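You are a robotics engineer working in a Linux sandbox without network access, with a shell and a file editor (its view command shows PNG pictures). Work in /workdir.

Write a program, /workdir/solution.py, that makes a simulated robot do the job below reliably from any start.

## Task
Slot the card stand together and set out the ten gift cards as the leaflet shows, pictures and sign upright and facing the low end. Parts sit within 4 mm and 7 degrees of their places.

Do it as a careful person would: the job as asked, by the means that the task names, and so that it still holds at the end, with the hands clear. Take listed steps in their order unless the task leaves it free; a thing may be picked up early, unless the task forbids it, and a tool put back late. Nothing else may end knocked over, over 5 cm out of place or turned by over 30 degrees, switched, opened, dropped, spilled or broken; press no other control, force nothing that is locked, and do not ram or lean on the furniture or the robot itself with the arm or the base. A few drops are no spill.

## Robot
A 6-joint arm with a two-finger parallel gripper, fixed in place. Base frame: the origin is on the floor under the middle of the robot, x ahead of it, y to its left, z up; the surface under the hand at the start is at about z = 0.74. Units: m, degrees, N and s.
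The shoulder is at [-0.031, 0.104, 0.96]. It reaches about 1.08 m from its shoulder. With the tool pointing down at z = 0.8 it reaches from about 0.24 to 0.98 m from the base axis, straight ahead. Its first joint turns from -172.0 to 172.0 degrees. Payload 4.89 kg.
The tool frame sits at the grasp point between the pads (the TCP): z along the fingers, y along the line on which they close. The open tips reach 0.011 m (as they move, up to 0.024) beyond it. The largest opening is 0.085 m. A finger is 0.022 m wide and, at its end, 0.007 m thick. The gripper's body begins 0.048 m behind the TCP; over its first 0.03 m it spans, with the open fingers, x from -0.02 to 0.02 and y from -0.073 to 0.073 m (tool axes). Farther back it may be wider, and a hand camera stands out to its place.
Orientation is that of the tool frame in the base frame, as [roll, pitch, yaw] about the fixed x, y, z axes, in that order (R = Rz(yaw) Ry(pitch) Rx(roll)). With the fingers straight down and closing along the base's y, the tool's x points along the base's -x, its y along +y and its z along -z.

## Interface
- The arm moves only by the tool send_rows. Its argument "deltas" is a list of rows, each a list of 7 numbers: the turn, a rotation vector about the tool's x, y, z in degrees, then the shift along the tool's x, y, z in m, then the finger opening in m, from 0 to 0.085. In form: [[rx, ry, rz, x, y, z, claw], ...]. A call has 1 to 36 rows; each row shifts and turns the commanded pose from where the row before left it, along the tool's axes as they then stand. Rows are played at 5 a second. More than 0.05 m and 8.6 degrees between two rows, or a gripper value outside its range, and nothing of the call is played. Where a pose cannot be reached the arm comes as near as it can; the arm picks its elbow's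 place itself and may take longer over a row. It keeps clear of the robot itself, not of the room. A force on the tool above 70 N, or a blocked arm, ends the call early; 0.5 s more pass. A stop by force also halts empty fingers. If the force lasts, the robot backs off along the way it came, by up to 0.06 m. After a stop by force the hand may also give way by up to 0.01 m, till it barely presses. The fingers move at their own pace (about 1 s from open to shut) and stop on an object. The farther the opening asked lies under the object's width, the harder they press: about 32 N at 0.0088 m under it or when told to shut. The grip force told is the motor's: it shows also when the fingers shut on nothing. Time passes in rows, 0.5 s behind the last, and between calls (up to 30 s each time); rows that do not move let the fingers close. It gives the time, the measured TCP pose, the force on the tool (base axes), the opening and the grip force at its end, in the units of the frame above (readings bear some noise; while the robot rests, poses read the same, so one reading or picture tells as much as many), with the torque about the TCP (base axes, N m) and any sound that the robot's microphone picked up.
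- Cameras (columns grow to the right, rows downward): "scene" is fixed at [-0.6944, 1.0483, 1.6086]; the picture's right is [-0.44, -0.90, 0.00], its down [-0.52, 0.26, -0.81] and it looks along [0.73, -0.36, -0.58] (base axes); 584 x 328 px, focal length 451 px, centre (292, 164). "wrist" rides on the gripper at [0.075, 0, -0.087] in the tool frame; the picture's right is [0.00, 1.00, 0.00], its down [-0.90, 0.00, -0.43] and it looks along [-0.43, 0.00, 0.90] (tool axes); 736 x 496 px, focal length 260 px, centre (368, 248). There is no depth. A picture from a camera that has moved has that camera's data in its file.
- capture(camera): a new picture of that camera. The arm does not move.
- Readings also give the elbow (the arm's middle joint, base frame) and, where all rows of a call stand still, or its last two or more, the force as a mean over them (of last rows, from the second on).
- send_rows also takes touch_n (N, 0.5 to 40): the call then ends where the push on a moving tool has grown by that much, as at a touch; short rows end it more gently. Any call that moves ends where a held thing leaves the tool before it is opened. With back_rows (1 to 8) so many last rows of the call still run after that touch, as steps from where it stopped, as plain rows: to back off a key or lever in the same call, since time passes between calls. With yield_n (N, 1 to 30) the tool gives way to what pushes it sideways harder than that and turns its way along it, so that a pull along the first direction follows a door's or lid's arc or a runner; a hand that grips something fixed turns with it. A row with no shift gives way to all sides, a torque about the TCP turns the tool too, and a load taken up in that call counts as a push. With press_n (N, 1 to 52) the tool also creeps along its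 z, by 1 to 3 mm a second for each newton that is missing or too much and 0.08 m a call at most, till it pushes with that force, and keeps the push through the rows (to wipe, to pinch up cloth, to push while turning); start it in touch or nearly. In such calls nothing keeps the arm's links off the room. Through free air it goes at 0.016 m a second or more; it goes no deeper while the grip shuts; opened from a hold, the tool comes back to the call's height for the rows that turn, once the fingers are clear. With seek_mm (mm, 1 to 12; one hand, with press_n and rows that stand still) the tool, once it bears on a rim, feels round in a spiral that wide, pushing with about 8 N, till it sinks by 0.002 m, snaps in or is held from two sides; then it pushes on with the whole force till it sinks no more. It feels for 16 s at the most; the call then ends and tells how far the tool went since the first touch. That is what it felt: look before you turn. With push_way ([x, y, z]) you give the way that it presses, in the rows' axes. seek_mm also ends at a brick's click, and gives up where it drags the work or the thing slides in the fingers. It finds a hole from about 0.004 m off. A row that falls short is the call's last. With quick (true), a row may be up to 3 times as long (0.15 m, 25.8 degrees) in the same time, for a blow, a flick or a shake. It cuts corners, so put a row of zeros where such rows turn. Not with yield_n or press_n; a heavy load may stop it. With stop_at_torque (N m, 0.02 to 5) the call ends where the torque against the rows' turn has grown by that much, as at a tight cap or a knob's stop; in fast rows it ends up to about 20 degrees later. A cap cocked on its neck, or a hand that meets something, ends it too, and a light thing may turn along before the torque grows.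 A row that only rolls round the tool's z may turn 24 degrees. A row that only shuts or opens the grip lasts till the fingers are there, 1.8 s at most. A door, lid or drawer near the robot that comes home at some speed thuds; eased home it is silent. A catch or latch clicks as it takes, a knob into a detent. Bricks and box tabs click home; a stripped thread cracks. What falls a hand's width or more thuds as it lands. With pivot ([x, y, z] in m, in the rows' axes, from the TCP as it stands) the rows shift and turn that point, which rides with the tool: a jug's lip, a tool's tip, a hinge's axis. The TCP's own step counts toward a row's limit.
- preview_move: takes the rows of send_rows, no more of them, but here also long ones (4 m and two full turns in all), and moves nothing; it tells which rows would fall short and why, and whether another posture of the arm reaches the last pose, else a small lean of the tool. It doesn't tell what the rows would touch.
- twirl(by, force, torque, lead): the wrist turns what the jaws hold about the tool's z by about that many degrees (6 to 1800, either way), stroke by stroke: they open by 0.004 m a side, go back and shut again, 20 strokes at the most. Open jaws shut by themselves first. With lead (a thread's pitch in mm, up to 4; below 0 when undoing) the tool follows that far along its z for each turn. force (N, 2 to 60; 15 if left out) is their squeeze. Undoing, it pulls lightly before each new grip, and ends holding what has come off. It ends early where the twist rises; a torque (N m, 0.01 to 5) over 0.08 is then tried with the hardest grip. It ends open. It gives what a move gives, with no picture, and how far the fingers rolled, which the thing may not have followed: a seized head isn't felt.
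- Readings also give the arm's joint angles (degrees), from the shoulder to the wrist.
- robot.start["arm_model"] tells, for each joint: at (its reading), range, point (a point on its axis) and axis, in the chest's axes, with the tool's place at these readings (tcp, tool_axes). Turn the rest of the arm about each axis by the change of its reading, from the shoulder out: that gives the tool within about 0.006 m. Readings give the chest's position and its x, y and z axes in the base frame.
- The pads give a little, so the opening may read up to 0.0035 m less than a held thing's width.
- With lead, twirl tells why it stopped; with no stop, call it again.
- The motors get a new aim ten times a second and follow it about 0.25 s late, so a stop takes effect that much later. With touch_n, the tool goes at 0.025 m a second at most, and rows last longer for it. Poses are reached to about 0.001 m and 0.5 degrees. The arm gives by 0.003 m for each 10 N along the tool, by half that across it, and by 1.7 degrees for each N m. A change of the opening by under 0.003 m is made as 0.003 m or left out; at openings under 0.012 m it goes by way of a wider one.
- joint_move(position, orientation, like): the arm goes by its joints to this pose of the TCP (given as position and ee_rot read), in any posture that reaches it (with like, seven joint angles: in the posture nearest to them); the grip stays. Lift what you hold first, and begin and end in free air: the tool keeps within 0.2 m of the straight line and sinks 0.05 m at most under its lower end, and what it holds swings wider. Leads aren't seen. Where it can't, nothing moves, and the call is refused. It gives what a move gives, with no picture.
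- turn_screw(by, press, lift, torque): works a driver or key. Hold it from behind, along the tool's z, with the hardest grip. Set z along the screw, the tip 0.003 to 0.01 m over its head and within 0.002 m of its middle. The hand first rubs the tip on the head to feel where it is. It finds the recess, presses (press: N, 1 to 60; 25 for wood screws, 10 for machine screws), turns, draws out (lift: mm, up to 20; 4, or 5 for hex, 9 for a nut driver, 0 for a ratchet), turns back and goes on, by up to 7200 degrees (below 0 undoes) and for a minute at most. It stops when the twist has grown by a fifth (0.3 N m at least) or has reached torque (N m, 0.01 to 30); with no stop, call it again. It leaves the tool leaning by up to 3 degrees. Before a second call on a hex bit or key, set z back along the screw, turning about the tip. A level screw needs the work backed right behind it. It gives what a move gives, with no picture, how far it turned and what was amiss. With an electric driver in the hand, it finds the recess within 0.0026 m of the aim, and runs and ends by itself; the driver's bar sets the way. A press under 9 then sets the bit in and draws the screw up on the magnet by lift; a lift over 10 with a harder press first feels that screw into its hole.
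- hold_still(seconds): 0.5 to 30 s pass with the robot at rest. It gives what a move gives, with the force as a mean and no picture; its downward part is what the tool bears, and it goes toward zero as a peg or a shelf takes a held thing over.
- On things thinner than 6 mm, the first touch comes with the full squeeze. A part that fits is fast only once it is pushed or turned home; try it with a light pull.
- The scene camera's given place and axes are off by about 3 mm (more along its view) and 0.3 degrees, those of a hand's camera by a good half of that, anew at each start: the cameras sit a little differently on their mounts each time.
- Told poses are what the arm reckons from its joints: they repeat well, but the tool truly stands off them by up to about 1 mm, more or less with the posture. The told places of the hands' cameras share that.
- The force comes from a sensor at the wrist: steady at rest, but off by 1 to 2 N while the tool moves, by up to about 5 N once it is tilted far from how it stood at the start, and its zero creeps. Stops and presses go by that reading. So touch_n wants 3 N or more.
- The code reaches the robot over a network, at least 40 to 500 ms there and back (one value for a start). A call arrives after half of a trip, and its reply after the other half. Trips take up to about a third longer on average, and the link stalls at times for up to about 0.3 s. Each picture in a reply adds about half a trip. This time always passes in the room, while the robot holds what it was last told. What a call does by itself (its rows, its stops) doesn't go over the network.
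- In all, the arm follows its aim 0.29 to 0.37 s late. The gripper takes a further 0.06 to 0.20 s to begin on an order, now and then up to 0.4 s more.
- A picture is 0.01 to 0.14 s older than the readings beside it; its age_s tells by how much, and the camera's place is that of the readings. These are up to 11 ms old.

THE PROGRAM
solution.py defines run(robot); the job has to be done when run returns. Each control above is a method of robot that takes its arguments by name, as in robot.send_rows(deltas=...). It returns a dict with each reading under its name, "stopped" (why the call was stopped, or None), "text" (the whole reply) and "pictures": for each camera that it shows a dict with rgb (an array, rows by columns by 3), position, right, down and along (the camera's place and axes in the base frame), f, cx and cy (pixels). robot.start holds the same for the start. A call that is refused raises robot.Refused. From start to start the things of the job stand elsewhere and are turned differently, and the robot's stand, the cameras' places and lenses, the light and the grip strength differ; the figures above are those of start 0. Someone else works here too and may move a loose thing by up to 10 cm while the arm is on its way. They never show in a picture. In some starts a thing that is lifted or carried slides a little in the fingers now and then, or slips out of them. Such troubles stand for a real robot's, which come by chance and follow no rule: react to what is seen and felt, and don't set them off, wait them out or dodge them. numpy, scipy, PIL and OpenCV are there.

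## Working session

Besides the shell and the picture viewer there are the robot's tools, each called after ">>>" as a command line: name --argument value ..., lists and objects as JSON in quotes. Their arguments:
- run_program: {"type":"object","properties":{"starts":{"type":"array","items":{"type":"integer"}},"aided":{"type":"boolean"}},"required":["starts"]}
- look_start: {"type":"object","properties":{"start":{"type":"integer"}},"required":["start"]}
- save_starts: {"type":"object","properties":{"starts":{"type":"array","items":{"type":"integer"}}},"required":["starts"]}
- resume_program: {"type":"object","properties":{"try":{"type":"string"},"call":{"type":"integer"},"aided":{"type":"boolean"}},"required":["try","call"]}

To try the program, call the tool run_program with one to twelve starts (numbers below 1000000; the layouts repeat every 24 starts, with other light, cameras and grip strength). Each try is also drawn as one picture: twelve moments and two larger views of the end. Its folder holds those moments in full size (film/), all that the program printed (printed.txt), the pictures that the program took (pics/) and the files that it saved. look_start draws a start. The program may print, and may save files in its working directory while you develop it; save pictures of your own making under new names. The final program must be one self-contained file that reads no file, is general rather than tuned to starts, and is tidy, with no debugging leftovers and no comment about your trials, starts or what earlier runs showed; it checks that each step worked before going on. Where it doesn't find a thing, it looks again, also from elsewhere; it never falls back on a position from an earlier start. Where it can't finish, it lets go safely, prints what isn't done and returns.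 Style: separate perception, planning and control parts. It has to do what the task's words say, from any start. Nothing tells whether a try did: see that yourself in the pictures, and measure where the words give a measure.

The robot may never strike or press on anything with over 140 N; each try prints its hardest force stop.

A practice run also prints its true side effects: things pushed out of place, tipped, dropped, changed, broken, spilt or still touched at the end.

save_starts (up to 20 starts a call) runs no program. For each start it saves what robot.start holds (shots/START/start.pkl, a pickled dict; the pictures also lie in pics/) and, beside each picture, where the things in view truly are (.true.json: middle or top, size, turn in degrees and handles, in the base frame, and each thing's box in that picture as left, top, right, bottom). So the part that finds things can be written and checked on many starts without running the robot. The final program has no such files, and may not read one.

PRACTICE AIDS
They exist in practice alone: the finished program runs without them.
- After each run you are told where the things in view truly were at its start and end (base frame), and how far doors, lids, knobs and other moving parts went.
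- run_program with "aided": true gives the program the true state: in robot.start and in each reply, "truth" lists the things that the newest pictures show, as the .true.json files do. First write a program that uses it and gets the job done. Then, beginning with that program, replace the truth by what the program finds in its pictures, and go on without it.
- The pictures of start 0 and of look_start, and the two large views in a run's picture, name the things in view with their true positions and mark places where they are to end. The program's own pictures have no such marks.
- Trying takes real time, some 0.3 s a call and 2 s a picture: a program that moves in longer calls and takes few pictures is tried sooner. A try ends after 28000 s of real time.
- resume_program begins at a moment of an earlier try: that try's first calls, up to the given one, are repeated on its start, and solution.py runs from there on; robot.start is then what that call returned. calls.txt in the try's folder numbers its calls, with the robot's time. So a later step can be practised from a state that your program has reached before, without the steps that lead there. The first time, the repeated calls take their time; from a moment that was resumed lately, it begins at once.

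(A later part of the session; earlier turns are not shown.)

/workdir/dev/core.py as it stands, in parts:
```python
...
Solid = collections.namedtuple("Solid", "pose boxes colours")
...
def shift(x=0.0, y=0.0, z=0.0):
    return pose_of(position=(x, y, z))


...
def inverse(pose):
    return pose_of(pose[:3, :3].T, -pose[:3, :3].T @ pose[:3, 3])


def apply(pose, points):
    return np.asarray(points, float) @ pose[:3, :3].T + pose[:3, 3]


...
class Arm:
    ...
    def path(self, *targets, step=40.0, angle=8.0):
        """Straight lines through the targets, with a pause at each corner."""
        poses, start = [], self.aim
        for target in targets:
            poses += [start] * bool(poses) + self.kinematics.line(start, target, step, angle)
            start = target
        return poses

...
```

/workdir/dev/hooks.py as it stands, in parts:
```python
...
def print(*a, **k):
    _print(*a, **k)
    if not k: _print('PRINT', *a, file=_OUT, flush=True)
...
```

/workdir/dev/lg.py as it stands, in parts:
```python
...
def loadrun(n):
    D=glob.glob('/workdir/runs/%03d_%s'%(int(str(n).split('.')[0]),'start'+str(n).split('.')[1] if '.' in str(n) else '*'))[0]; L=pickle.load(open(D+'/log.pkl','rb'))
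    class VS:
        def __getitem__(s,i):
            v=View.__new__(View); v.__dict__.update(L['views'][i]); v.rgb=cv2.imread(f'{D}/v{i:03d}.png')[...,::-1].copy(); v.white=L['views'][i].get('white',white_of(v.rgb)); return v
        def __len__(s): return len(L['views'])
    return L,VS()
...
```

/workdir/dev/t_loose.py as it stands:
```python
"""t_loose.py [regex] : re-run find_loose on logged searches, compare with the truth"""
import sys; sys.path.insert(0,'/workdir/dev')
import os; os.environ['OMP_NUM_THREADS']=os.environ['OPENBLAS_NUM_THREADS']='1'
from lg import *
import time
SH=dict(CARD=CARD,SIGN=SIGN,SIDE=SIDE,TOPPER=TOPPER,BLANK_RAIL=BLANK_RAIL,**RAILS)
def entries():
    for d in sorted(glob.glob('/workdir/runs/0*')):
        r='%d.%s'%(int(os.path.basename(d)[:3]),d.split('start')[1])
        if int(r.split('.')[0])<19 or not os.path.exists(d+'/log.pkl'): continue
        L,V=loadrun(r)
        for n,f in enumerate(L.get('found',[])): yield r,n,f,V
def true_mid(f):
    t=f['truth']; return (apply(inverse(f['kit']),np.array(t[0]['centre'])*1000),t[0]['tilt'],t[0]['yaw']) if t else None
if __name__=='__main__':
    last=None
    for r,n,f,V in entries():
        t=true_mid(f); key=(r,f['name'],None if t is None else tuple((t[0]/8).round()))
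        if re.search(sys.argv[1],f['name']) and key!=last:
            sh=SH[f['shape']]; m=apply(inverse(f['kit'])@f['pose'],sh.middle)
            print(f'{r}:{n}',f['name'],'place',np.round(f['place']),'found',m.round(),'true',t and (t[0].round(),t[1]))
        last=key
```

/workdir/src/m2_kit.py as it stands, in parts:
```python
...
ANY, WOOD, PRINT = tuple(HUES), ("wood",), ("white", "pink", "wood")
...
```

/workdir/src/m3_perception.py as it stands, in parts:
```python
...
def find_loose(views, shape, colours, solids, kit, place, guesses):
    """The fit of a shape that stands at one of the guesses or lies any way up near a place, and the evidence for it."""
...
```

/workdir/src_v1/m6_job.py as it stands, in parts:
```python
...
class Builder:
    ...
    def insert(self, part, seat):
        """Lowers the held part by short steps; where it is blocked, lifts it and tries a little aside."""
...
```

```bash
cd /workdir && sed -n 331,622p src/m4_planning.py; cat src/m5_control.py
```

```text
class Card(Part):
    printed, wobbles, gaps = True, grid_of_moves(rx=(7, 0.7)), (14.0, 9.0, 6.0, 4.0)
    rim, holder_rim, tilt, home = SLOT_DEPTH, HOLDER_DEPTH, -1.7, 6.5
    offsets = spiral(1.2, 1.5, 25, 3.0)
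    tolerance = (2.8, 2.8, 2.8, 6.9, 2.5, 3.0)
    holders, stands = CARD_HOLDERS, (0, 90, -90, 180)

    def __init__(self, colour, *details):
        super().__init__(f"{colour} card", CARD, None, *details)
        self.colours = {"black": ("black", "white"), "white": ("white", "pink")}.get(colour, (colour,))

    def solid(self):
        return Solid(self.pose, self.shape.boxes, self.colours + PRINT)

    def obstacle(self):
        """A touch merely tips a card upright in its seat."""
        return self.solid()._replace(pose=upright(self.pose)) if self.done else self.solid()

    def grasps(self):
        return [grasp_at(0, CARD_HEIGHT - depth, CARD_THICKNESS, facing, lean) for lean in (0, 15, 25, 35, 45)
                for facing in (0, 180) for depth in (22, 18, 15, 12, 10)]


class Topper(Part):
    colours, turns = ("pink", "wood", "brown"), (0, 180)
    play, wobbles = (0.5, 0.5, 0.3, 1.0, 1.0, 3.0), grid_of_moves(rx=(5, 1), ry=(5, 1))
    rim, holder_rim, home, offsets = SOCKET_DEPTH, SOCKET_DEPTH, 8.0, spiral(0.7, 0.7, 45)
    tolerance = (2.0, 2.0, 2.8, 6.5, 6.5, 6.9)
    holders, rests = TOPPER_HOLDERS, ON_MAT

    def grasps(self):
        """By the wings; or, when it lies, by the stem."""
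        wings = [grasp_at(0, z, PLATE, facing, lean) for lean, z in ((0, 65), (15, 68), (25, 70)) for facing in (0, 180)]
        return wings + [grasp_at(side * lift, z, STEM, facing, side * lean, turn(Z, angle))
                        for lean, lift in ((45, 4.8), (55, 3.3), (38, 5.6)) for z in (34, 26)
                        for angle in (90, 0) for side in (1, -1) for facing in (0, 180)]

    def pinches(self):
        """By the stem; or across the wings."""
        holds = [(z, STEM, angle) for z in (36, 24, 12, 5) for angle in (0, 90, 180, 270)]
        holds += [(82, WINGSPAN, angle) for angle in (90, 270)]
        return [grasp_at(z, depth, width, facing, lean, turn(Z, angle) @ turn(Y, -90))
                for lean, depth in ((0, -2.0), (20, 1.6), (-20, 1.6), (38, 4.6), (-38, 4.6))
                for z, width, angle in holds for facing in (0, 180)]


class Sign(Part):
    """It is held by one end with the hand leaning outward, clear of the cards behind its slot."""

    colours, printed, wobbles = ("brown", "white", "wood", "orange"), True, grid_of_moves(rx=(12, 1.5))
    release, sag, rim, holder_rim, tilt = 3.0, 30.0, SIGN_DEPTH, HOLDER_DEPTH, 3.0
    press, squaring, home = 6.0, 8.0, 2.5
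    tolerance = (2.5, 2.5, 2.2, 6.9, 1.2, 2.0)
    holders, stands, rests = (SIGN_HOLDER,), (0, 90, -90, 180), ON_CARD_HOLDERS + ON_SIDE_HOLDERS

    def grasps(self):
        return [grasp_at(end * x, z, PLATE, facing if end > 0 else 180 - facing, end * lean)
                for x, z, lean in ((66, 20, 55), (70, 24, 50), (74, 24, 55)) for end in (1, -1) for facing in (180, 0)]

    def pinches(self):
        return flat_pinches(shift(z=SIGN_HEIGHT / 2), SIGN_HEIGHT, [0.0, 30.0, -30.0, 55.0, -55.0])


def flat_pinches(middle, width, places):
    """Grasps across a wooden plate that lies on either face."""
    return [grasp_at(x, 1.0 - PLATE / 2, width, facing, 0.0, middle @ turn(X, angle))
            for x in places for angle in (90, -90) for facing in (0, 180)]


# How to take a part: its pose, the tool's pose and opening as the fingers get round it, the grasp that results,
# and the shifts that swing it into line with the fingers (loosely: before they close) and, last, take it free.
Pick = collections.namedtuple("Pick", "start tool opening grasp way loosely", defaults=((), False))


def is_new(part, tool):
    """Whether this pose of the hand is unlike those with which it has failed to get the part."""
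    return all(np.linalg.norm(difference(failed, tool)) > 16 for failed in part.failures)


def plan_pick(room, part, start, grasp, margin):
    """The pick by this grasp, if it is in reach and clear of all else."""
    tool = start @ grasp.tool
    if slant(-tool[:3, 2]) < STEEPEST and is_new(part, tool) and room.fits(tool, grasp.width, 0.2):
        for opening in (min(grasp.width + 2 * gap, 85.0) for gap in part.gaps):
            if room.leads_to(tool, opening, margin):
                way = room.way_out(part.shape, start, grasp) if room.works_at(tool) else None
                return None if way is None else Pick(start, tool, opening, grasp, [way])
    return None


def can_release(room, part, tool, grasp, margin):
    return (slant(-tool[:3, 2]) < STEEPEST and room.fits(shifted(tool, [0 * Z, *RISE[:5]]), grasp.width, margin).all()
            and room.leads_to(tool, grasp.width + 2 * part.release, margin) and room.works_at(tool))


def plan_transfer(room, part, start, seat, margin):
    """The first pick after which the part can be set into the seat."""
    for grasp in part.grasps():
        if can_release(room, part, part.entering(seat, y=part.setback / 2) @ grasp.tool, grasp, margin):
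            for angle in part.turns:
                pick = plan_pick(room, part, start @ turn(Z, angle), grasp, margin)
                if pick:
                    return pick
    return None


def plan_move(room, part, start, stopovers):
    """The pick that takes the part to its seat, or to a stopover where the grasp can be changed; and that stopover."""
    for margin in MARGINS if room.takes(part.shape, raised(part.seat(), part.rim), -1.0) else ():
        pick = plan_transfer(room, part, start, part.seat(), margin)
        if pick:
            return pick, None
        for stopover in stopovers:
            pick = plan_transfer(room, part, start, stopover, margin)
            if pick and plan_transfer(room, part, stopover, part.seat(), margin + 1):
                return pick, stopover
    return None


# ======================================================================================
# Planning: getting hold of a part that has fallen
# ======================================================================================

# Where on the tray a plate can be stood on its edge between loose fingers.
STANDING_PLACES = ((250, -60, MAT_Z), (230, 20, MAT_Z), (0, 0, 0), (0, -124, MAT_Z), (-88, -124, MAT_Z),
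                   (190, -130, MAT_Z), (-164, -120, MAT_Z))
LOOSE = 12.0        # the opening in which it stands then

# How the fingers can get round a plate's edge: their angle to the plate, their depth, and their gap to it.
BITES = ((0, 26, 7), (0, 15, 4), (0, 10, 2.5), (15, 18, 4), (15, 11, 2.5), (30, 14, 3), (30, 9, 2),
         (38, 11, 2.5), (38, 7.5, 1.5), (46, 10, 2.5), (46, 6.5, 1.5), (54, 6, 1.5))

# A plate on its edge: its pose, and the grasps through which the loose fingers swing.
Stand = collections.namedtuple("Stand", "pose swing")


def lean_of(grasp):
    """From which direction in a plate's plane the hand comes: 0 from its top, 90 from its +x."""
    return np.degrees(np.arctan2(-grasp.tool[0, 2], -grasp.tool[2, 2]))


def facing_of(grasp):
    return 0 if grasp.tool[1, 1] < 0 else 180


def deep_grasp(shape, lean, facing):
    """A plate's grasp from a direction, as near its middle as the fingers are long."""
    x, _, z = apply(turn(Y, -lean), shape.skin - shape.middle).T
    tips = shape.middle + turn(Y, lean)[:3, 2] * max(0.0, z[np.abs(x) < 30].max() - 42)
    return grasp_at(tips[0], tips[2], shape.thickness, facing, lean)


def plan_stand(room, part, angle, grasp, lean, near):
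    """Where, near a pose, to stand the held plate, turned by angle about its y, and swing the hand on to the lean."""
    shape, first = part.shape, lean_of(grasp)
    swing = [deep_grasp(shape, step, facing_of(grasp)) for step in np.linspace(first, first + wrap(lean - first), 7)]
    turned = turn(Y, angle) @ shift(*-shape.middle)
    turned = raised(turned, -apply(turned, shape.skin)[:, 2].min())
    places = sorted(STANDING_PLACES, key=lambda place: np.linalg.norm(apply(room.kit, place) - near[:3, 3]))
    for place, yaw in itertools.product(places, (0, 180, 90, -90)):
        pose = room.kit @ shift(*place) @ turn(Z, yaw) @ turned
        tools = [pose @ step.tool for step in (grasp, *swing[::3])]
        if (room.takes(shape, pose, 7.0) and room.fits([raised(tool, up) for tool in tools for up in (0, 30)], LOOSE, 5).all()
                and all(room.works_at(tool) and abs(room.kinematics.roll(tool)) < 150 for tool in tools)):
            return Stand(pose, swing)
    return None


def plan_righting(room, part, grasp, holders):
    """The stands by which a held plate is turned upright, a quarter turn at a time, and the holder that then takes it."""
    last = deep_grasp(part.shape, 0.0, facing_of(grasp))
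    holder = next((holder for holder in holders if can_release(room, part, part.entering(holder) @ last.tool, last, 2.0)), None)

    def stands_from(held, left):
        for angle in sorted(part.stands, key=abs):
            if abs(wrap(lean_of(held) + angle)) < 61 and abs(angle) <= left:
                onward = [0.0] if angle == 0 else [-angle + way * step for step in (45, 35, 55) for way in (1, -1)
                                                   if abs(wrap(angle - way * 90)) < abs(angle)]
                for lean in onward:
                    stand = plan_stand(room, part, angle, held, lean, holder)
                    rest = [] if angle == 0 else stand and stands_from(stand.swing[-1], abs(angle) - 90)
                    if stand and rest is not None:
                        return [stand, *rest]
        return None

    stands = stands_from(grasp, 180) if holder is not None else None
    return stands and (stands, holder)


@functools.lru_cache(maxsize=None)
def edge_picks(shape):
    """Picks of a plate by its faces at any edge, in its own frame, the surest first.

    Where there is little room beside the plate, the hand comes at an angle to it: one finger gets
    behind the edge, and the plate then swings into line.
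    """
    low, high = shape.skin.min(0), shape.skin.max(0)
    grid = np.array(list(itertools.product(np.arange(low[0] + 0.5, high[0]), [0.0], np.arange(low[2] + 0.5, high[2]))))
    grid, picks = grid[shape.blocks.distances(grid).min(1) == 0], []
    for lean in range(-180, 180, 45):
        x, _, z = apply(turn(Y, -lean), grid).T
        for across in np.arange(-12, 13) * 7.0 + x[z.argmax()] * (lean % 90 > 0):
            band = np.abs(x - across) < 11
            edge = z[band].max(initial=-np.inf) + 0.5
            for angle, depth, gap in BITES:
                area = (band & (z > edge - depth)).sum()
                if area > max(6 * depth, 70) and (angle <= 30 or shape is CARD):
                    span = depth * np.tan(np.radians(angle))
                    opening = round(span + shape.thickness / np.cos(np.radians(angle)) + 2 * gap, 1)
                    rim = turn(Y, lean) @ shift(across, 0, edge)
                    merit = np.sqrt(area) - angle / 8 - abs(lean) / 60 - abs(across - x.mean()) / 25
                    for face, facing in itertools.product((1, -1) if angle else (1,), (0, 180)):
                        tipped = rim @ turn(X, -face * angle) @ shift(y=face * span / 2)
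                        grasp = grasp_at(0, -depth - span / 4, shape.thickness, facing, 0, rim)
                        picks.append((merit, Pick(np.eye(4), grasp_at(0, -depth, opening, facing, 0, tipped).tool, opening, grasp)))
    return [pick for _, pick in sorted(picks, key=lambda entry: -entry[0])]


def plan_swing(room, part, pick):
    """The pick with the way by which the plate swings into line, about its far edge or nearer, and comes free."""
    shape, aligned = part.shape, pick.start @ pick.grasp.tool
    angle, pinch = difference(aligned, pick.tool)[3], apply(aligned, (0, 0, tip_reach(shape.thickness) - 4))
    extent = ((apply(pick.start, shape.skin) - pinch) @ aligned[:3, 2]).max()
    for share in (1.0, 0.5, 0.0) if abs(angle) > 1 else (0.0,):
        pivot = pinch + aligned[:3, 2] * extent * share
        swings = [shift(*pivot) @ turn(aligned[:3, 0], angle * step / 3) @ shift(*-pivot) for step in (1, 2, 3)]
        arc = [apply(swing, pinch) - pinch for swing in swings]
        if (room.admits(shape, [swing @ pick.start for swing in swings], pick.start).all()
                and room.fits(shifted(pick.tool, arc), pick.opening, 0.2).all()
                and room.fits(shifted(pick.tool, [0 * Z, *arc]), shape.thickness, 0.2).all()):
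            way = room.way_out(shape, shift(*arc[-1]) @ pick.tool @ inverse(pick.grasp.tool), pick.grasp)
            flat_card = shape is CARD and abs(pick.start[2, 1]) > 0.6
            return None if way is None else pick._replace(way=[*arc[:3 * (share > 0)], arc[-1] + way], loosely=not flat_card)
    return None


def picks_by_an_edge(room, part, pose, margin):
    """Those picks by an edge that are open to the hand with the plate at this pose."""
    picks = edge_picks(part.shape)
    tools, openings = pose @ np.array([pick.tool for pick in picks]), np.array([pick.opening for pick in picks])
    open_to_hand = -tools[:, 2, 2] > np.cos(np.radians(STEEPEST))
    for opening in np.unique(openings[open_to_hand]):
        some = open_to_hand & (openings == opening)
        open_to_hand[some] = room.fits(tools[some], opening, margin)
    body, tried = Room(room.kinematics, room.kit, [Solid(pose, part.shape.boxes, ())], []), collections.Counter()
    for index in np.flatnonzero(open_to_hand):
        pick, attitude = picks[index]._replace(start=pose, tool=tools[index]), tools[index, :3, :3].round(2).tobytes()
        if (tried[attitude] < 3 and is_new(part, pick.tool) and room.leads_to(pick.tool, pick.opening, margin)
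                and body.leads_to(pick.tool, pick.opening, 0.3)):
            tried[attitude] += 1
            pick = room.works_at(pick.tool) and plan_swing(room, part, pick)
            if pick:
                yield pick


def plan_retrieval(room, part, pose, holders, margin):
    """How to take a fallen plate by an edge and stand it in a holder: the pick, the stands and the holder."""
    tried = set()
    for pick in picks_by_an_edge(room, part, pose, margin) if part.stands else ():
        side = round(lean_of(pick.grasp)), facing_of(pick.grasp)
        righting = side not in tried and plan_righting(room, part, pick.grasp, holders)
        tried.add(side)
        if righting:
            return pick, *righting
    return None


def plan_rest(room, part, grasp, holders, away_from=None):
    """A pose in which a pinched part can be laid down and then taken properly, or None."""
    for x, y, z, yaw in part.rests:
        for half_turn in (0, 180):
            pose = part.resting(turn(Z, half_turn) @ FINGERS_DOWN @ inverse(grasp.tool))
            if pose is not None:
                pose = room.kit @ shift(x, y, z) @ turn(Z, yaw) @ pose
                if (room.takes(part.shape, pose, 4.0) and can_release(room, part, pose @ grasp.tool, grasp, 0.3)
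                        and (away_from is None or away_from.distance(part.shape, pose) > 50)
                        and (not part.stands or plan_retrieval(room, part, pose, holders, 0.3))):
                    return pose
    return None


def plan_laying(room, part, holders, margin, away_from=None):
    """How to pinch a fallen part and lay it where it can be taken properly: the pick, and its pose there."""
    picks = (plan_pick(room, part, part.pose, grasp, margin) for grasp in part.pinches())
    for pick in itertools.islice(filter(None, picks), 6):
        pose = plan_rest(room, part, pick.grasp, holders, away_from)
        if pose is not None:
            return pick, pose
    return None


# ======================================================================================
# Control
# ======================================================================================

class Arm:
    """Absolute moves, the grip, forces and pictures, on top of the robot's relative rows."""

    def __init__(self, robot):
        self.robot, self.kinematics = robot, Kinematics(robot.start)
        self.take_readings(robot.start)
        self.aim, self.claw = self.pose.copy(), min(self.opening, 85.0)
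        self.holding = None         # the width of what is in the fingers
        self.mount_error, self.mounts, self.white = np.eye(4), [], None

    def take_readings(self, reply):
        axes = Rotation.from_euler("xyz", reply["ee_rot"], degrees=True).as_matrix()
        self.pose = pose_of(axes, np.array(reply["position"]) * 1000)
        self.force, self.opening = np.array(reply["wrist_force"], float), reply["grip_width"] * 1000

    def play(self, poses, rest=0, **options):
        """Sends poses as rows, then rests for so many rows; returns why the arm stopped, if it did."""
        poses, stopped = [*poses, *[None] * rest], None
        while poses and not stopped:
            rows, aims = [], [self.aim]
            for pose in poses[:36]:
                step = np.zeros(6) if pose is None else difference(aims[-1], pose)
                step = np.r_[step[:3].round(1), step[3:].round(2)]
                aims.append(aims[-1] @ twist(step))
                rows.append([*step[3:].tolist(), *(step[:3] / 1000).round(4).tolist(), round(self.claw / 1000, 4)])
            try:
                reply = self.robot.send_rows(deltas=rows, **options)
            except self.robot.Refused as refusal:
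                raise Setback(f"a move was refused: {refusal}") from refusal
            self.take_readings(reply)
            poses, stopped = poses[36:], reply["stopped"]
            self.aim = self.aim_after(stopped, aims) if stopped else aims[-1]
            if self.holding and (self.opening < 0.4 * self.holding or "left the tool" in (stopped or "")):
                self.holding = None
                raise Dropped("it slipped out of the fingers")
        return stopped

    def aim_after(self, stopped, aims):
        """The commanded pose after a stop: on the line of the last row that moved, or else the measured one."""
        row = re.search(r"row (\d+)", stopped)
        if row and "row's line" in stopped:
            for start, end in reversed(list(zip(aims, aims[1:int(row[1]) + 1]))):
                run = difference(start, end)
                if run[:3] @ run[:3] > 0.005:
                    share = difference(start, self.pose)[:3] @ run[:3] / (run[:3] @ run[:3])
                    return start @ twist(np.r_[run[:3] * share, run[3:] * np.clip(share, 0, 1)])
        return self.pose.copy()

    def path(self, *targets, step=40.0, angle=8.0):
        """Straight lines through the targets, with a pause at each corner."""
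        poses, start = [], self.aim
        for target in targets:
            poses += [start] * bool(poses) + self.kinematics.line(start, target, step, angle)
            start = target
        return poses

    def follow(self, poses, rest=2):
        """A move through free air; the aim is kept in step with where the tool really went."""
        stopped = self.play(poses, rest)
        if stopped:
            raise Setback(f"the arm was stopped: {stopped}")
        error = difference(self.aim, self.pose)
        astray = np.linalg.norm(error[:3]) > 1.5 or np.linalg.norm(error[3:]) > 0.8
        note('      ASTRAY', error) if astray else None
        self.aim = self.aim @ twist(error * (1.0 if astray else 0.15))

    def move(self, *targets, step=40.0, angle=8.0, rest=2):
        self.follow(self.path(*targets, step=step, angle=angle), rest)

    def sweep(self, route, goal):
        """Rises to the route, follows it, and comes down to the goal."""
        fine = [pose for a, b in zip(route, route[1:]) for pose in self.kinematics.line(a, b, 14.0, 2.6)]
        rise = self.kinematics.line(self.aim, route[0], 30.0, 8.0)
        descent = self.kinematics.line(route[-1], goal, 25.0, 8.0)
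        self.follow([*rise, None, *fine[2::3], route[-1], None, *descent])

    def feel(self, *targets, limit, step=2.0):
        """A slow move that ends where it meets limit newtons; returns whether it did."""
        return self.play(self.path(*targets, step=step, angle=step), rest=2, touch_n=limit) is not None

    def grip(self, opening):
        self.claw, self.holding = float(opening), None
        self.play([], rest=1)

    def view_of(self, picture):
        view = View(picture, opening=self.opening, white=self.white)
        self.mounts.append(twist_of(inverse(self.pose) @ view.camera))
        view.tool = view.camera @ inverse(twist(np.mean(self.mounts, axis=0)))
        view.camera = view.camera @ self.mount_error
        return view

    def look(self):
        return self.view_of(self.robot.capture(camera="wrist")["pictures"]["wrist"])

    def look_from_afar(self):
        return View(self.robot.capture(camera="scene")["pictures"]["scene"])
```

```bash
cd /workdir && grep -v "ok" /tmp/sim/b6.txt | cut -c1-260 | head -40; head -3 /tmp/sim/b6.txt | cut -c1-260
```

```text
Card 52 FAIL teal card  ([-19, -11, 32], 91, 90) ms NO PLAN ['teal card'] 28N 5s
Card 60 FAIL blue card  ([-186, -6, 0], 166, 76) msUsUsUs NO PLAN ['blue card'] 30N 54s
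Card 65 FAIL red card   ([-100, 136, 11], 30, 120) ms NO PLAN ['red card'] 26N 14s
Card 74 FAIL green card ([-76, -51, 41], 112, 22) msUssUssUssUss NO PLAN ['green car', 'sign'] 28N 51s
Card 86 FAIL teal card  ([41, -94, 0], 17, 92) ms NO PLAN ['teal card', 'sign'] 28N 11s
Card 95 FAIL orange car ([-218, 87, -5], 157, 109) ms NO PLAN ['orange ca'] 29N 16s
Card 98 FAIL yellow car ([-307, -39, 1], 0, 90) msRss NO PLAN ['yellow ca'] 25N 6s
Card 99 FAIL orange car ([-244, 19, 1], 180, 90) msUsRss NO PLAN ['orange ca'] 29N 16s
Card 112 FAIL black card ([-242, -66, 32], 106, 16) ms NO PLAN ['black car', 'white car', 'sign'] 25N 53s
Card 123 FAIL teal card  ([-24, -109, -4], 170, 80) msmmmmmmmssRRsmmssRRsmsRm no longer NO PLAN ['sign'] 28N 244s
Card 127 FAIL red card   ([-112, 146, -20], 8, 98) ms NO PLAN ['red card'] 26N 13s
Card 143 FAIL purple car ([-33, 32, 104], 119, 29) msRmmmsssssRRRmsmmmLsLsLsLsLsLsLsLsLsLsLsL no longer ['socket ra', 'red card', 'black car'] 29N 98s
Card 145 FAIL teal card  ([-96, -78, 42], 90, 0) msRsRsRsRsRsRsRsRsRsRsR  ['teal card'] 28N 14s
Card 157 FAIL white card ([114, 140, -12], 1, 91) ms NO PLAN ['white car'] 27N 11s
Card 162 FAIL red card   ([-111, 145, -21], 7, 97) ms NO PLAN ['red card'] 26N 12s
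Card 171 FAIL black card ([-228, -58, 44], 98, 8) ms NO PLAN ['black car', 'white car', 'sign'] 25N 49s
Card 173 FAIL red card   ([-74, 128, 5], 21, 111) ms NO PLAN ['red card'] 26N 10s
Card 186 FAIL orange car ([34, 13, 102], 96, 6) ms NO PLAN ['yellow ca'] 29N 20s
Card 40 ok   pink card  ([-236, -63, 35], 84, 6) msm   27N 6s
Card 41 ok   yellow car ([-306, -39, 1], 0, 90) msRsRm   28N 22s
Card 42 ok   pink card  ([-70, -34, 59], 93, 3) ms   24N 2s
```

```bash
cd /workdir && cat dev/simview.py | head -30; python3 dev/simview.py Card65 Card127 Card157 Card173 Card86 Card95 Card98 Card99 Card112 Card171 Card52 Card60 az=-20 el=40 span=360
```

```text
"""simview.py Card3 Rail7:12 ... : end (or frame) pictures; Card3/a-b: a film"""
import sys; sys.path.insert(0,'/workdir/dev')
from sim import *
ims=[]; opt=dict(a.split('=') for a in sys.argv[1:] if '=' in a)
for a in [a for a in sys.argv[1:] if '=' not in a]:
    k,seed,fr=re.match(r'([A-Za-z]+)(\d+)(?::(.*))?',a).groups(); log,film,q,falls=pickle.load(open(f'/tmp/sim/{k}{seed}.pkl','rb'))
    rng=np.random.default_rng(int(seed)); b=Virtual(int(rng.integers(24)),rng); i=int(rng.integers(*KINDS[k]))
    first=next((j for j,(n,_) in enumerate(film) if any('FOUND' in l for l in log[:n+1])),-1)
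    idx=[first] if not fr else range(*map(int,fr.split('-'))) if '-' in fr[1:] else [int(fr)]
    for j in idx:
        qq=film[j][1]; c=qq[7*i:7*i+3]*1000; c=apply(pose_of(Rotation.from_quat(qq[7*i+3:7*i+7],scalar_first=True).as_matrix(),c),b.parts[i].shape.middle)
        for az in opt.get('az','-120').split(','):
            im=draw(b.r,qq,c,float(az),float(opt.get('el',35)),float(opt.get('span',400))); cv2.putText(im,f'{k}{seed}:{j}',(3,14),0,.5,(0,0,255),1); ims.append(im)
montage(ims)
```

View /workdir/view/a.png

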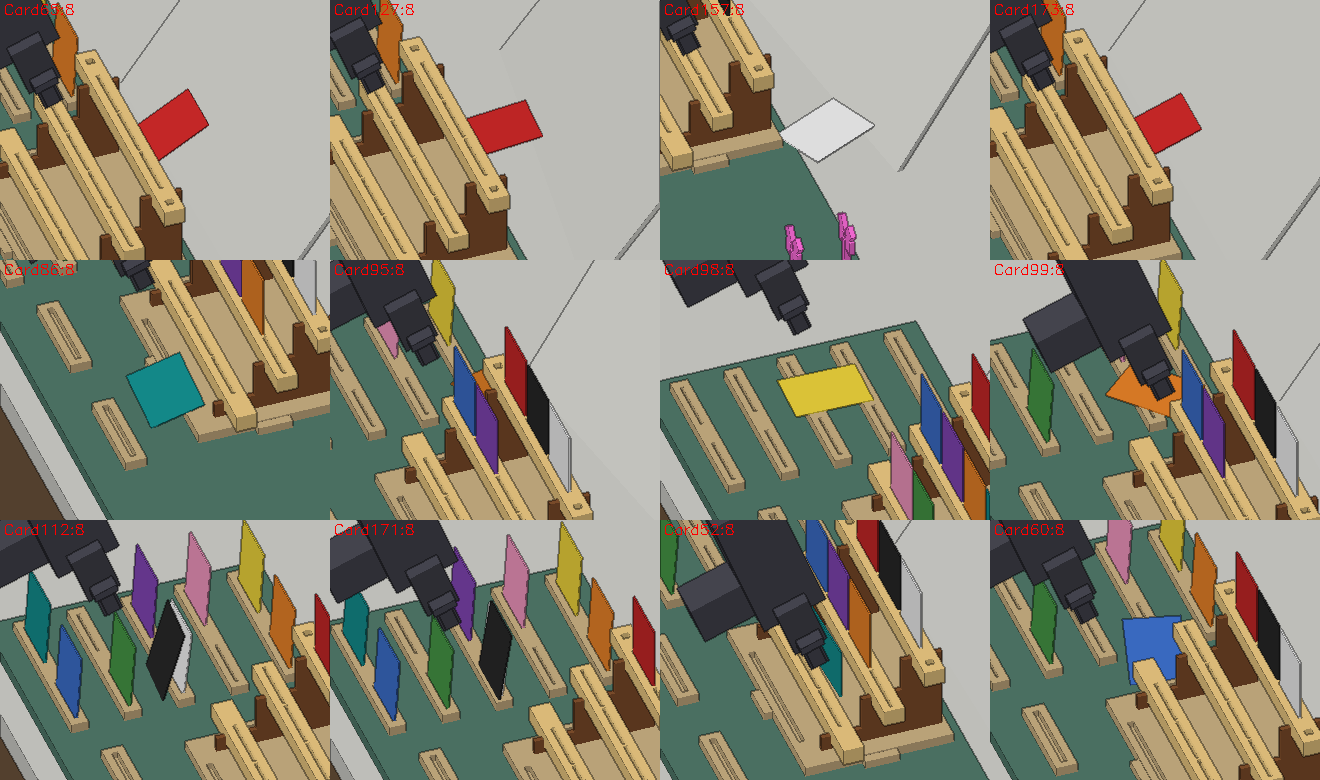

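```bash
cd /workdir && cat dev/sub.py dev/t_loose2.py dev/lg.py dev/rec.sh; ls; ls runs 2>/dev/null | tail -3; python3 dev/t_loose.py . | tail -60 | cut -c1-170
```

```text
def sub(f,a,b,n=1):
    f={'1':'m1_geometry','2':'m2_kit','3':'m3_perception','4':'m4_planning','5':'m5_control','6':'m6_job'}.get(str(f),f)
    f=f if '/' in f else f'/workdir/src/{f}.py'
    s=open(f).read(); assert s.count(a)>=1,(f,a); assert n==0 or s.count(a)==1,('many',f,a); open(f,'w').write(s.replace(a,b))
def between(f,a,b,new):
    f={'1':'m1_geometry','2':'m2_kit','3':'m3_perception','4':'m4_planning','5':'m5_control','6':'m6_job'}.get(str(f),f)
    f=f if '/' in f else f'/workdir/src/{f}.py'
    s=open(f).read(); i=s.index(a); k=s.index(b,i) if b else len(s); open(f,'w').write(s[:i]+new+s[k:])
"""t_loose2.py RUN.START:N ... : re-run find_loose; overlay"""
import sys; sys.path.insert(0,'/workdir/dev')
from t_loose import *
ims=[]
for a in sys.argv[1:]:
    r,n=a.split(':'); L,V=loadrun(r); f=L['found'][int(n)]; sol=[Solid(*s) for s in f['solids']]; sh=SH[f['shape']]; kit=f['kit']; views=[V[i] for i in f['views']]
    cls={'CARD':Card,'SIGN':Sign,'SIDE':Side,'TOPPER':Topper}.get(f['shape'],Rail)
    slots=f.get('guesses') or [kit@h for h in cls.holders]+([kit@shift(x,57.4,99) for x in (-127,127)] if cls is Topper else [kit@shift(0,y,z) for y,z in ((57.4,112),(10.4,70),(-36.6,28))] if cls is Rail else [])
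    t0=time.time(); fit,share=find_loose(views,sh,f['colours'],sol,kit,f['place'],[s@w for s in slots for w in cls.wobbles]); t=true_mid(f)
    print(a,f['name'][:10],'was',apply(inverse(kit)@f['pose'],sh.middle).round(),'now',apply(inverse(kit)@fit.pose,sh.middle).round(),'ns %.0f up %.0f ed %.2f ev %.2f'%(slant(fit.pose[:3,1]),slant(fit.pose[:3,2]),fit.share,share),'true',t and (t[0].round(),t[1]),'%.0fs'%(time.time()-t0),flush=True)
    for v in (views*4)[:4]:
        try: ims.append(overlay(v,sh,fit.pose,sol,pad=55,size=(330,200)))
        except Exception as e: ims.append(np.zeros((200,330,3),np.uint8))
save(ims,4)
"""helpers to load a run's log"""
import sys,glob,pickle; sys.path.insert(0,'/workdir/dev')
from core import *
import core; core.note=lambda *a:None
np.set_printoptions(precision=2,suppress=True,linewidth=200)
def loadrun(n):
    D=glob.glob('/workdir/runs/%03d_%s'%(int(str(n).split('.')[0]),'start'+str(n).split('.')[1] if '.' in str(n) else '*'))[0]; L=pickle.load(open(D+'/log.pkl','rb'))
    class VS:
        def __getitem__(s,i):
            v=View.__new__(View); v.__dict__.update(L['views'][i]); v.rgb=cv2.imread(f'{D}/v{i:03d}.png')[...,::-1].copy(); v.white=L['views'][i].get('white',white_of(v.rgb)); return v
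        def __len__(s): return len(L['views'])
    return L,VS()
def rectify(v,frame,ur,vr,s=8,grid=10,gain=1.3):
    "frame's x-z plane"
    U,V=np.meshgrid(np.arange(ur[0],ur[1],1/s),np.arange(vr[1],vr[0],-1/s))
    q=v.project(apply(frame,np.stack([U,0*U,V],-1)))[0].astype(np.float32)
    im=cv2.convertScaleAbs(cv2.remap(v.rgb[...,::-1].copy(),q[...,0],q[...,1],cv2.INTER_CUBIC),alpha=gain); ov=im.copy()
    if grid:
        for a in range(int(np.ceil(ur[0]/grid))*grid,int(ur[1]),grid):
            x=int((a-ur[0])*s); cv2.line(ov,(x,0),(x,im.shape[0]),(255,255,0),1)
            for i in (im,ov): cv2.putText(i,str(a),(x+2,12),0,0.4,(0,0,255),1)
        for a in range(int(np.ceil(vr[0]/grid))*grid,int(vr[1]),grid):
            y=int((vr[1]-a)*s); cv2.line(ov,(0,y),(im.shape[1],y),(255,255,0),1)
            for i in (im,ov): cv2.putText(i,str(a),(2,y-2),0,0.4,(0,0,255),1)
    return cv2.addWeighted(im,0.7,ov,0.3,0)
def overlay(v,shape,pose,solids=(),s=3,pad=25,gain=1.3,size=None):
    m=EdgeMarks(v,shape,pose,solids).match(2)
    allp=v.project(apply(pose,np.r_[shape.start,shape.end]))[0]
    P=m.pixels if len(m.pixels)>3 else allp
    lo=np.clip(P.min(0)-pad,0,None).astype(int); hi=np.minimum(P.max(0)+pad,v.rgb.shape[1::-1]).astype(int)
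    if size: s=min(size[0]/(hi-lo)[0],size[1]/(hi-lo)[1])
    im=cv2.convertScaleAbs(cv2.resize(v.rgb[lo[1]:hi[1],lo[0]:hi[0],::-1],None,fx=s,fy=s,interpolation=cv2.INTER_CUBIC),alpha=gain)
    r=m.misfit(pose)
    for p,e in zip(m.pixels,r):
        cv2.circle(im,tuple(np.round(((p-lo+.5)*s-.5)*16).astype(int)),20,(0,255,0) if abs(e)<.9 else (0,0,255),-1,cv2.LINE_AA,4)
    if size:
        out=np.zeros((size[1],size[0],3),np.uint8); im=im[:size[1],:size[0]]; out[:im.shape[0],:im.shape[1]]=im; im=out
    return im
def save(ims,cols=99,name='a'):
    h=max(i.shape[0] for i in ims); 
    rows=[np.hstack([np.pad(i,((0,h-i.shape[0]),(0,2),(0,0))) for i in ims[k:k+cols]]) for k in range(0,len(ims),cols)]
    w=max(r.shape[1] for r in rows)
    cv2.imwrite(f'/workdir/view/{name}.png',np.vstack([np.pad(r,((0,2),(0,w-r.shape[1]),(0,0))) for r in rows]))
#!/bin/bash
# rec.sh RUN.START : the recovery notes
r=${1%.*}; s=${1#*.}; f=/workdir/runs/$(printf %03d $r)_start$s/notes.txt
grep -E "^PRINT|FOUND|NO PLAN|INJECTED|== .* (retrieve|lay_down|nudge|drag|push)|orient|lifted|lowered|stand " $f | awk '!(/NO PLAN/ && seen[$0]++)' | cut -c1-${2:-170}
__pycache__
build.sh
dev
pics
runs
sheet.py
shots
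solution.py
src
src_v1
src_v2
src_v3
start0
tab.py
view
021_start6
021_start7
021_start9
19.0:0 four slot rail place [265. -49.  30.] found [293. -48.  16.] true (array([292., -48.,  16.]), 5)
19.0:1 black card place [ 2. 57. 30.] found [-335. -119.   35.] true (array([  1.,  58., 143.]), 2)
19.0:4 yellow card place [-335.   65.   30.] found [-335.   66.   36.] true (array([-335.,   66.,   35.]), 1)
19.0:5 sign place [ 356. -123.   30.] found [319.  -3.  -2.] true (array([ 369., -119.,   12.]), 3)
19.1:0 black card place [ 3. 59. 30.] found [-250.  -81.  -38.] true (array([  1.,  59., 153.]), 10)
19.1:4 pink card place [-235.  -59.   30.] found [-235.  -58.   36.] true (array([-236.,  -59.,   36.]), 0)
19.1:5 green card place [-236. -121.   30.] found [-235. -117.   36.] true (array([-236., -118.,   36.]), 5)
19.2:0 red card place [-227.    7.   30.] found [-235.    2.   36.] true (array([-235.,    3.,   35.]), 0)
19.2:1 green card place [-115.  -78.   30.] found [-181.  -65.    0.] true (array([-181.,  -65.,    0.]), 90)
19.4:0 black card place [ 1. 56. 30.] found [  0.  57. 144.] true (array([  0.,  59., 143.]), 4)
19.5:0 black card place [ 0. 56. 30.] found [  1.  57. 144.] true (array([  0.,  59., 143.]), 4)
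19.8:0 three slot rail place [  2. -36.  30.] found [ 31. -40.  20.] true (array([ 29., -41.,  24.]), 18)
19.8:1 white card place [-235.  -59.   30.] found [-235.  -59.   36.] true (array([-234.,  -59.,   33.]), 0)
19.8:2 orange card place [-232.  -56.   30.] found [-233.  -68.    5.] true (array([-233.,  -68.,    3.]), 90)
19.9:0 black card place [ 1. 56. 30.] found [-178. -166.   77.] true (array([  1.,  60., 144.]), 4)
21.3:0 pink card place [-260.  -42.   30.] found [-315.  -66.    6.] true (array([-314.,  -65.,    6.]), 90)
21.3:1 pink card place [-235.  -59.   30.] found [-235.  -57.   36.] true (array([-234.,  -56.,   37.]), 2)
21.3:2 sign place [246. -91.  30.] found [ 302. -118.   -9.] true (array([ 303., -118.,   -8.]), 90)
21.3:3 sign place [   0. -165.    3.] found [  -0. -165.    3.] true (array([   0., -164.,    4.]), 90)
21.3:4 sign place [  -0. -165.    3.] found [  -4. -138.  -13.] true (array([  -0., -137.,   -2.]), 66)
21.4:0 purple card place [-290.  -48.   30.] found [-337.  -57.   36.] true (array([-337.,  -56.,   36.]), 1)
21.4:1 pink card place [-235.  -58.   30.] found [-237.  -56.   36.] true (array([-237.,  -56.,   35.]), 3)
21.4:3 left butterfly place [54. 38. 30.] found [137.  70.   4.] true None
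21.4:5 right butterfly place [260.  64.  30.] found [260.  66.   4.] true None
21.4:6 sign place [103. -98.  30.] found [ 112. -116.   -2.] true (array([ 112., -116.,   -1.]), 97)
21.4:7 sign place [  -0. -164.    3.] found [  -0. -165.    3.] true (array([  -1., -165.,    3.]), 90)
21.4:8 sign place [ 370. -122.    8.] found [ 370. -122.    8.] true (array([ 370., -121.,    8.]), 0)
21.5:0 red card place [-99.  47.  30.] found [-223.    9.    6.] true (array([-223.,    8.,    5.]), 90)
21.5:2 blue card place [-103.   10.   30.] found [-108. -100.    5.] true (array([-108., -100.,    4.]), 70)
21.5:4 orange card place [-235.  -58.   30.] found [-237.  -63.   36.] true (array([-237.,  -64.,   35.]), 4)
21.5:5 socket rail place [ 0. 56. 30.] found [  0.  58. 102.] true (array([  0.,  57., 102.]), 0)
21.5:6 red card place [-235. -121.   30.] found [-234. -120.   38.] true (array([-234., -120.,   36.]), 2)
21.5:7 green card place [-18. -42.  30.] found [-67. -49.  43.] true (array([-68., -49.,  42.]), 19)
21.6:0 red card place [-68.  58.  30.] found [-95. 144.   0.] true (array([-93., 144.,   0.]), 127)
21.6:2 pink card place [-221.  -14.   30.] found [-274.  -66.    5.] true (array([-272.,  -66.,    4.]), 90)
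21.6:3 pink card place [-235.  -59.   30.] found [-235.  -58.   36.] true (array([-234.,  -57.,   35.]), 178)
21.6:4 sign place [204. -85.  30.] found [ 237. -108.  -11.] true (array([ 238., -109.,  -10.]), 90)
21.6:5 sign place [  -0. -165.    3.] found [  -0. -165.    2.] true (array([   1., -165.,    2.]), 90)
21.6:6 sign place [  -0. -170.    6.] found [  -0. -157.    3.] true (array([   2., -157.,    2.]), 90)
21.6:7 sign place [  -0. -163.    7.] found [   1. -146.   -4.] true (array([   1., -145.,   -2.]), 57)
21.6:8 sign place [ 370. -122.    8.] found [ 372. -120.    7.] true (array([ 372., -121.,    7.]), 180)
21.7:0 pink card place [-221.  -13.   30.] found [-285.   23.    5.] true (array([-286.,   23.,    5.]), 90)
21.7:5 left butterfly place [-126.   56.   30.] found [ 94. 297.  35.] true None
21.7:23 right butterfly place [128.  57.  30.] found [376. 279.   0.] true None
21.9:0 black card place [-335. -121.   30.] found [-336. -120.   33.] true (array([-336., -115.,   36.]), 6)
21.9:18 blue card place [-188. -114.   30.] found [-214. -132.   29.] true (array([-214., -131.,   30.]), 23)
21.9:20 blue card place [-214. -128.   30.] found [-213. -126.   32.] true (array([-214., -124.,   32.]), 14)
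21.9:23 orange card place [35. 10. 30.] found [29. 73. 55.] true (array([ 29.,   7., 108.]), 13)
21.9:24 teal card place [96.  6. 30.] found [46. -8. 44.] true (array([46., -7., 45.]), 10)
21.9:25 teal card place [-235.  -59.   30.] found [-226.  -54.   43.] true (array([-227.,  -53.,   44.]), 18)
21.9:26 socket rail place [ 1. 56. 30.] found [-19.  20.  81.] true (array([  1.,  63., 110.]), 46)
21.9:29 four slot rail place [ 1.  9. 30.] found [-52. -58.  21.] true (array([  -4., -108.,    3.]), 11)
21.9:52 pink card place [-106.  -31.   30.] found [-210.  -24.   19.] true (array([-210.,  -22.,   21.]), 90)
21.9:54 pink card place [  80. -103.   30.] found [ 189. -126.  -10.] true (array([ 190., -125.,  -10.]), 90)
```

```bash
cd /workdir && ./build.sh src/m6_job.py dev/hooks.py && cat > dev/t_false.py <<'EOF'
import sys; sys.path.insert(0,'/workdir/dev')
from t_loose import *
for a in sys.argv[1:]:
    r,n=a.split(':'); L,V=loadrun(r); f=L['found'][int(n)]; sol=[Solid(*s) for s in f['solids']]; sh=SH[f['shape']]; kit=f['kit']; views=[V[i] for i in f['views']]
    cls={'CARD':Card,'SIGN':Sign,'SIDE':Side,'TOPPER':Topper}.get(f['shape'],Rail)
    slots=[kit@h for h in cls.holders]+([kit@shift(x,57.4,99) for x in (-127,127)] if cls is Topper else [kit@shift(0,y,z) for y,z in ((57.4,112),(10.4,70),(-36.6,28))] if cls is Rail else [])
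    g=[s@w for s in slots for w in cls.wobbles]
    out=[]
    for k in range(2):
        fit,share=find_loose(views,sh,f['colours'],sol,kit,f['place'],g)
        if fit is None: out.append('none'); break
        out.append('%s ed %.2f ev %.2f'%(apply(inverse(kit)@fit.pose,sh.middle).round(),fit.share,share))
        sol=sol+[Solid(fit.pose,sh.boxes,tuple(f['colours'])+PRINT)]
        g=[q for q in g if np.linalg.norm(q[:3,3]-fit.pose[:3,3])>20]
    print(a,f['name'][:10],' | '.join(out),flush=True)
EOF
(python3 dev/t_false.py 19.0:0 19.0:4 19.8:0 19.8:1 19.8:2 21.3:0 21.3:2 21.4:3 21.4:5 21.4:6 > /tmp/f1 &  python3 dev/t_false.py 21.5:0 21.5:2 21.5:5 21.6:0 21.6:4 21.7:5 21.7:23 21.9:0 21.9:18 21.9:23 21.9:24 21.9:52 > /tmp/f2; wait); cat /tmp/f1 /tmp/f2
```

```text
19.0:0 four slot  [293. -48.  16.] ed 0.96 ev 0.65 | [  1.  57. 101.] ed 0.94 ev 0.01
19.0:4 yellow car [-335.   66.   35.] ed 0.81 ev 0.81 | [-476. -112.  151.] ed 0.64 ev -0.00
19.8:0 three slot [ 28. -41.  26.] ed 0.92 ev 0.33 | [-4. -6. 66.] ed 0.40 ev 0.01
19.8:1 white card [-235.  -59.   36.] ed 0.91 ev 1.25 | [-163.  172.   20.] ed 0.68 ev 0.19
19.8:2 orange car [-233.  -68.    5.] ed 0.88 ev 0.82 | [-33. -96. -27.] ed 1.00 ev -0.01
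21.3:0 pink card [-315.  -66.    6.] ed 0.97 ev 0.81 | [-315.  -66.    6.] ed 0.97 ev 0.22
21.3:2 sign [ 302. -118.   -9.] ed 0.89 ev 0.99 | [121. 103.  52.] ed 0.46 ev -0.11
21.4:3 left butte [138.  69.   7.] ed 0.85 ev 0.58 | [ 85. 208.  14.] ed 0.62 ev -0.32
21.4:5 right butt [261.  66.   4.] ed 0.87 ev 0.91 | [ 92. 227.  -0.] ed 0.64 ev -0.05
21.4:6 sign [ 112. -116.   -2.] ed 0.73 ev 0.95 | [142.  40.  84.] ed 0.53 ev -0.04
21.5:0 red card [-223.    9.    6.] ed 0.95 ev 0.82 | [-335. -122.   35.] ed 0.62 ev -0.17
21.5:2 blue card [-108. -100.    5.] ed 0.88 ev 0.98 | [103. 152.  35.] ed 0.82 ev -0.02
21.5:5 socket rai [  0.  58. 102.] ed 0.91 ev 0.04 | [ 11. -34.  36.] ed 0.41 ev 0.05
21.6:0 red card [-95. 144.   0.] ed 0.88 ev 1.43 | [-95. 144.   0.] ed 0.88 ev 0.20
21.6:4 sign [ 237. -108.  -11.] ed 0.95 ev 0.88 | [-17. -78.  17.] ed 0.54 ev -0.14
21.7:5 left butte [-130.   56.  151.] ed 0.88 ev -0.10 | [ -92. -153.   13.] ed 0.58 ev -0.12
21.7:23 right butt [128.  57. 152.] ed 0.79 ev 0.07 | [-129.   56.  152.] ed 0.94 ev -0.35
21.9:0 black card [-336. -116.   36.] ed 0.76 ev 1.05 | [-396. -243.  121.] ed 0.21 ev 0.02
21.9:18 blue card [-214. -132.   29.] ed 0.79 ev 0.88 | [-115.  128.   94.] ed 0.85 ev -0.10
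21.9:23 orange car [ 29.   6. 107.] ed 0.82 ev 0.69 | [-179.  127.    1.] ed 0.60 ev -0.61
21.9:24 teal card [46. -9. 44.] ed 0.75 ev 0.64 | [ -69. -214.    7.] ed 0.51 ev -0.80
21.9:52 pink card [-210.  -24.   19.] ed 0.93 ev 0.91 | [  28. -211.   -8.] ed 0.83 ev 0.03
```

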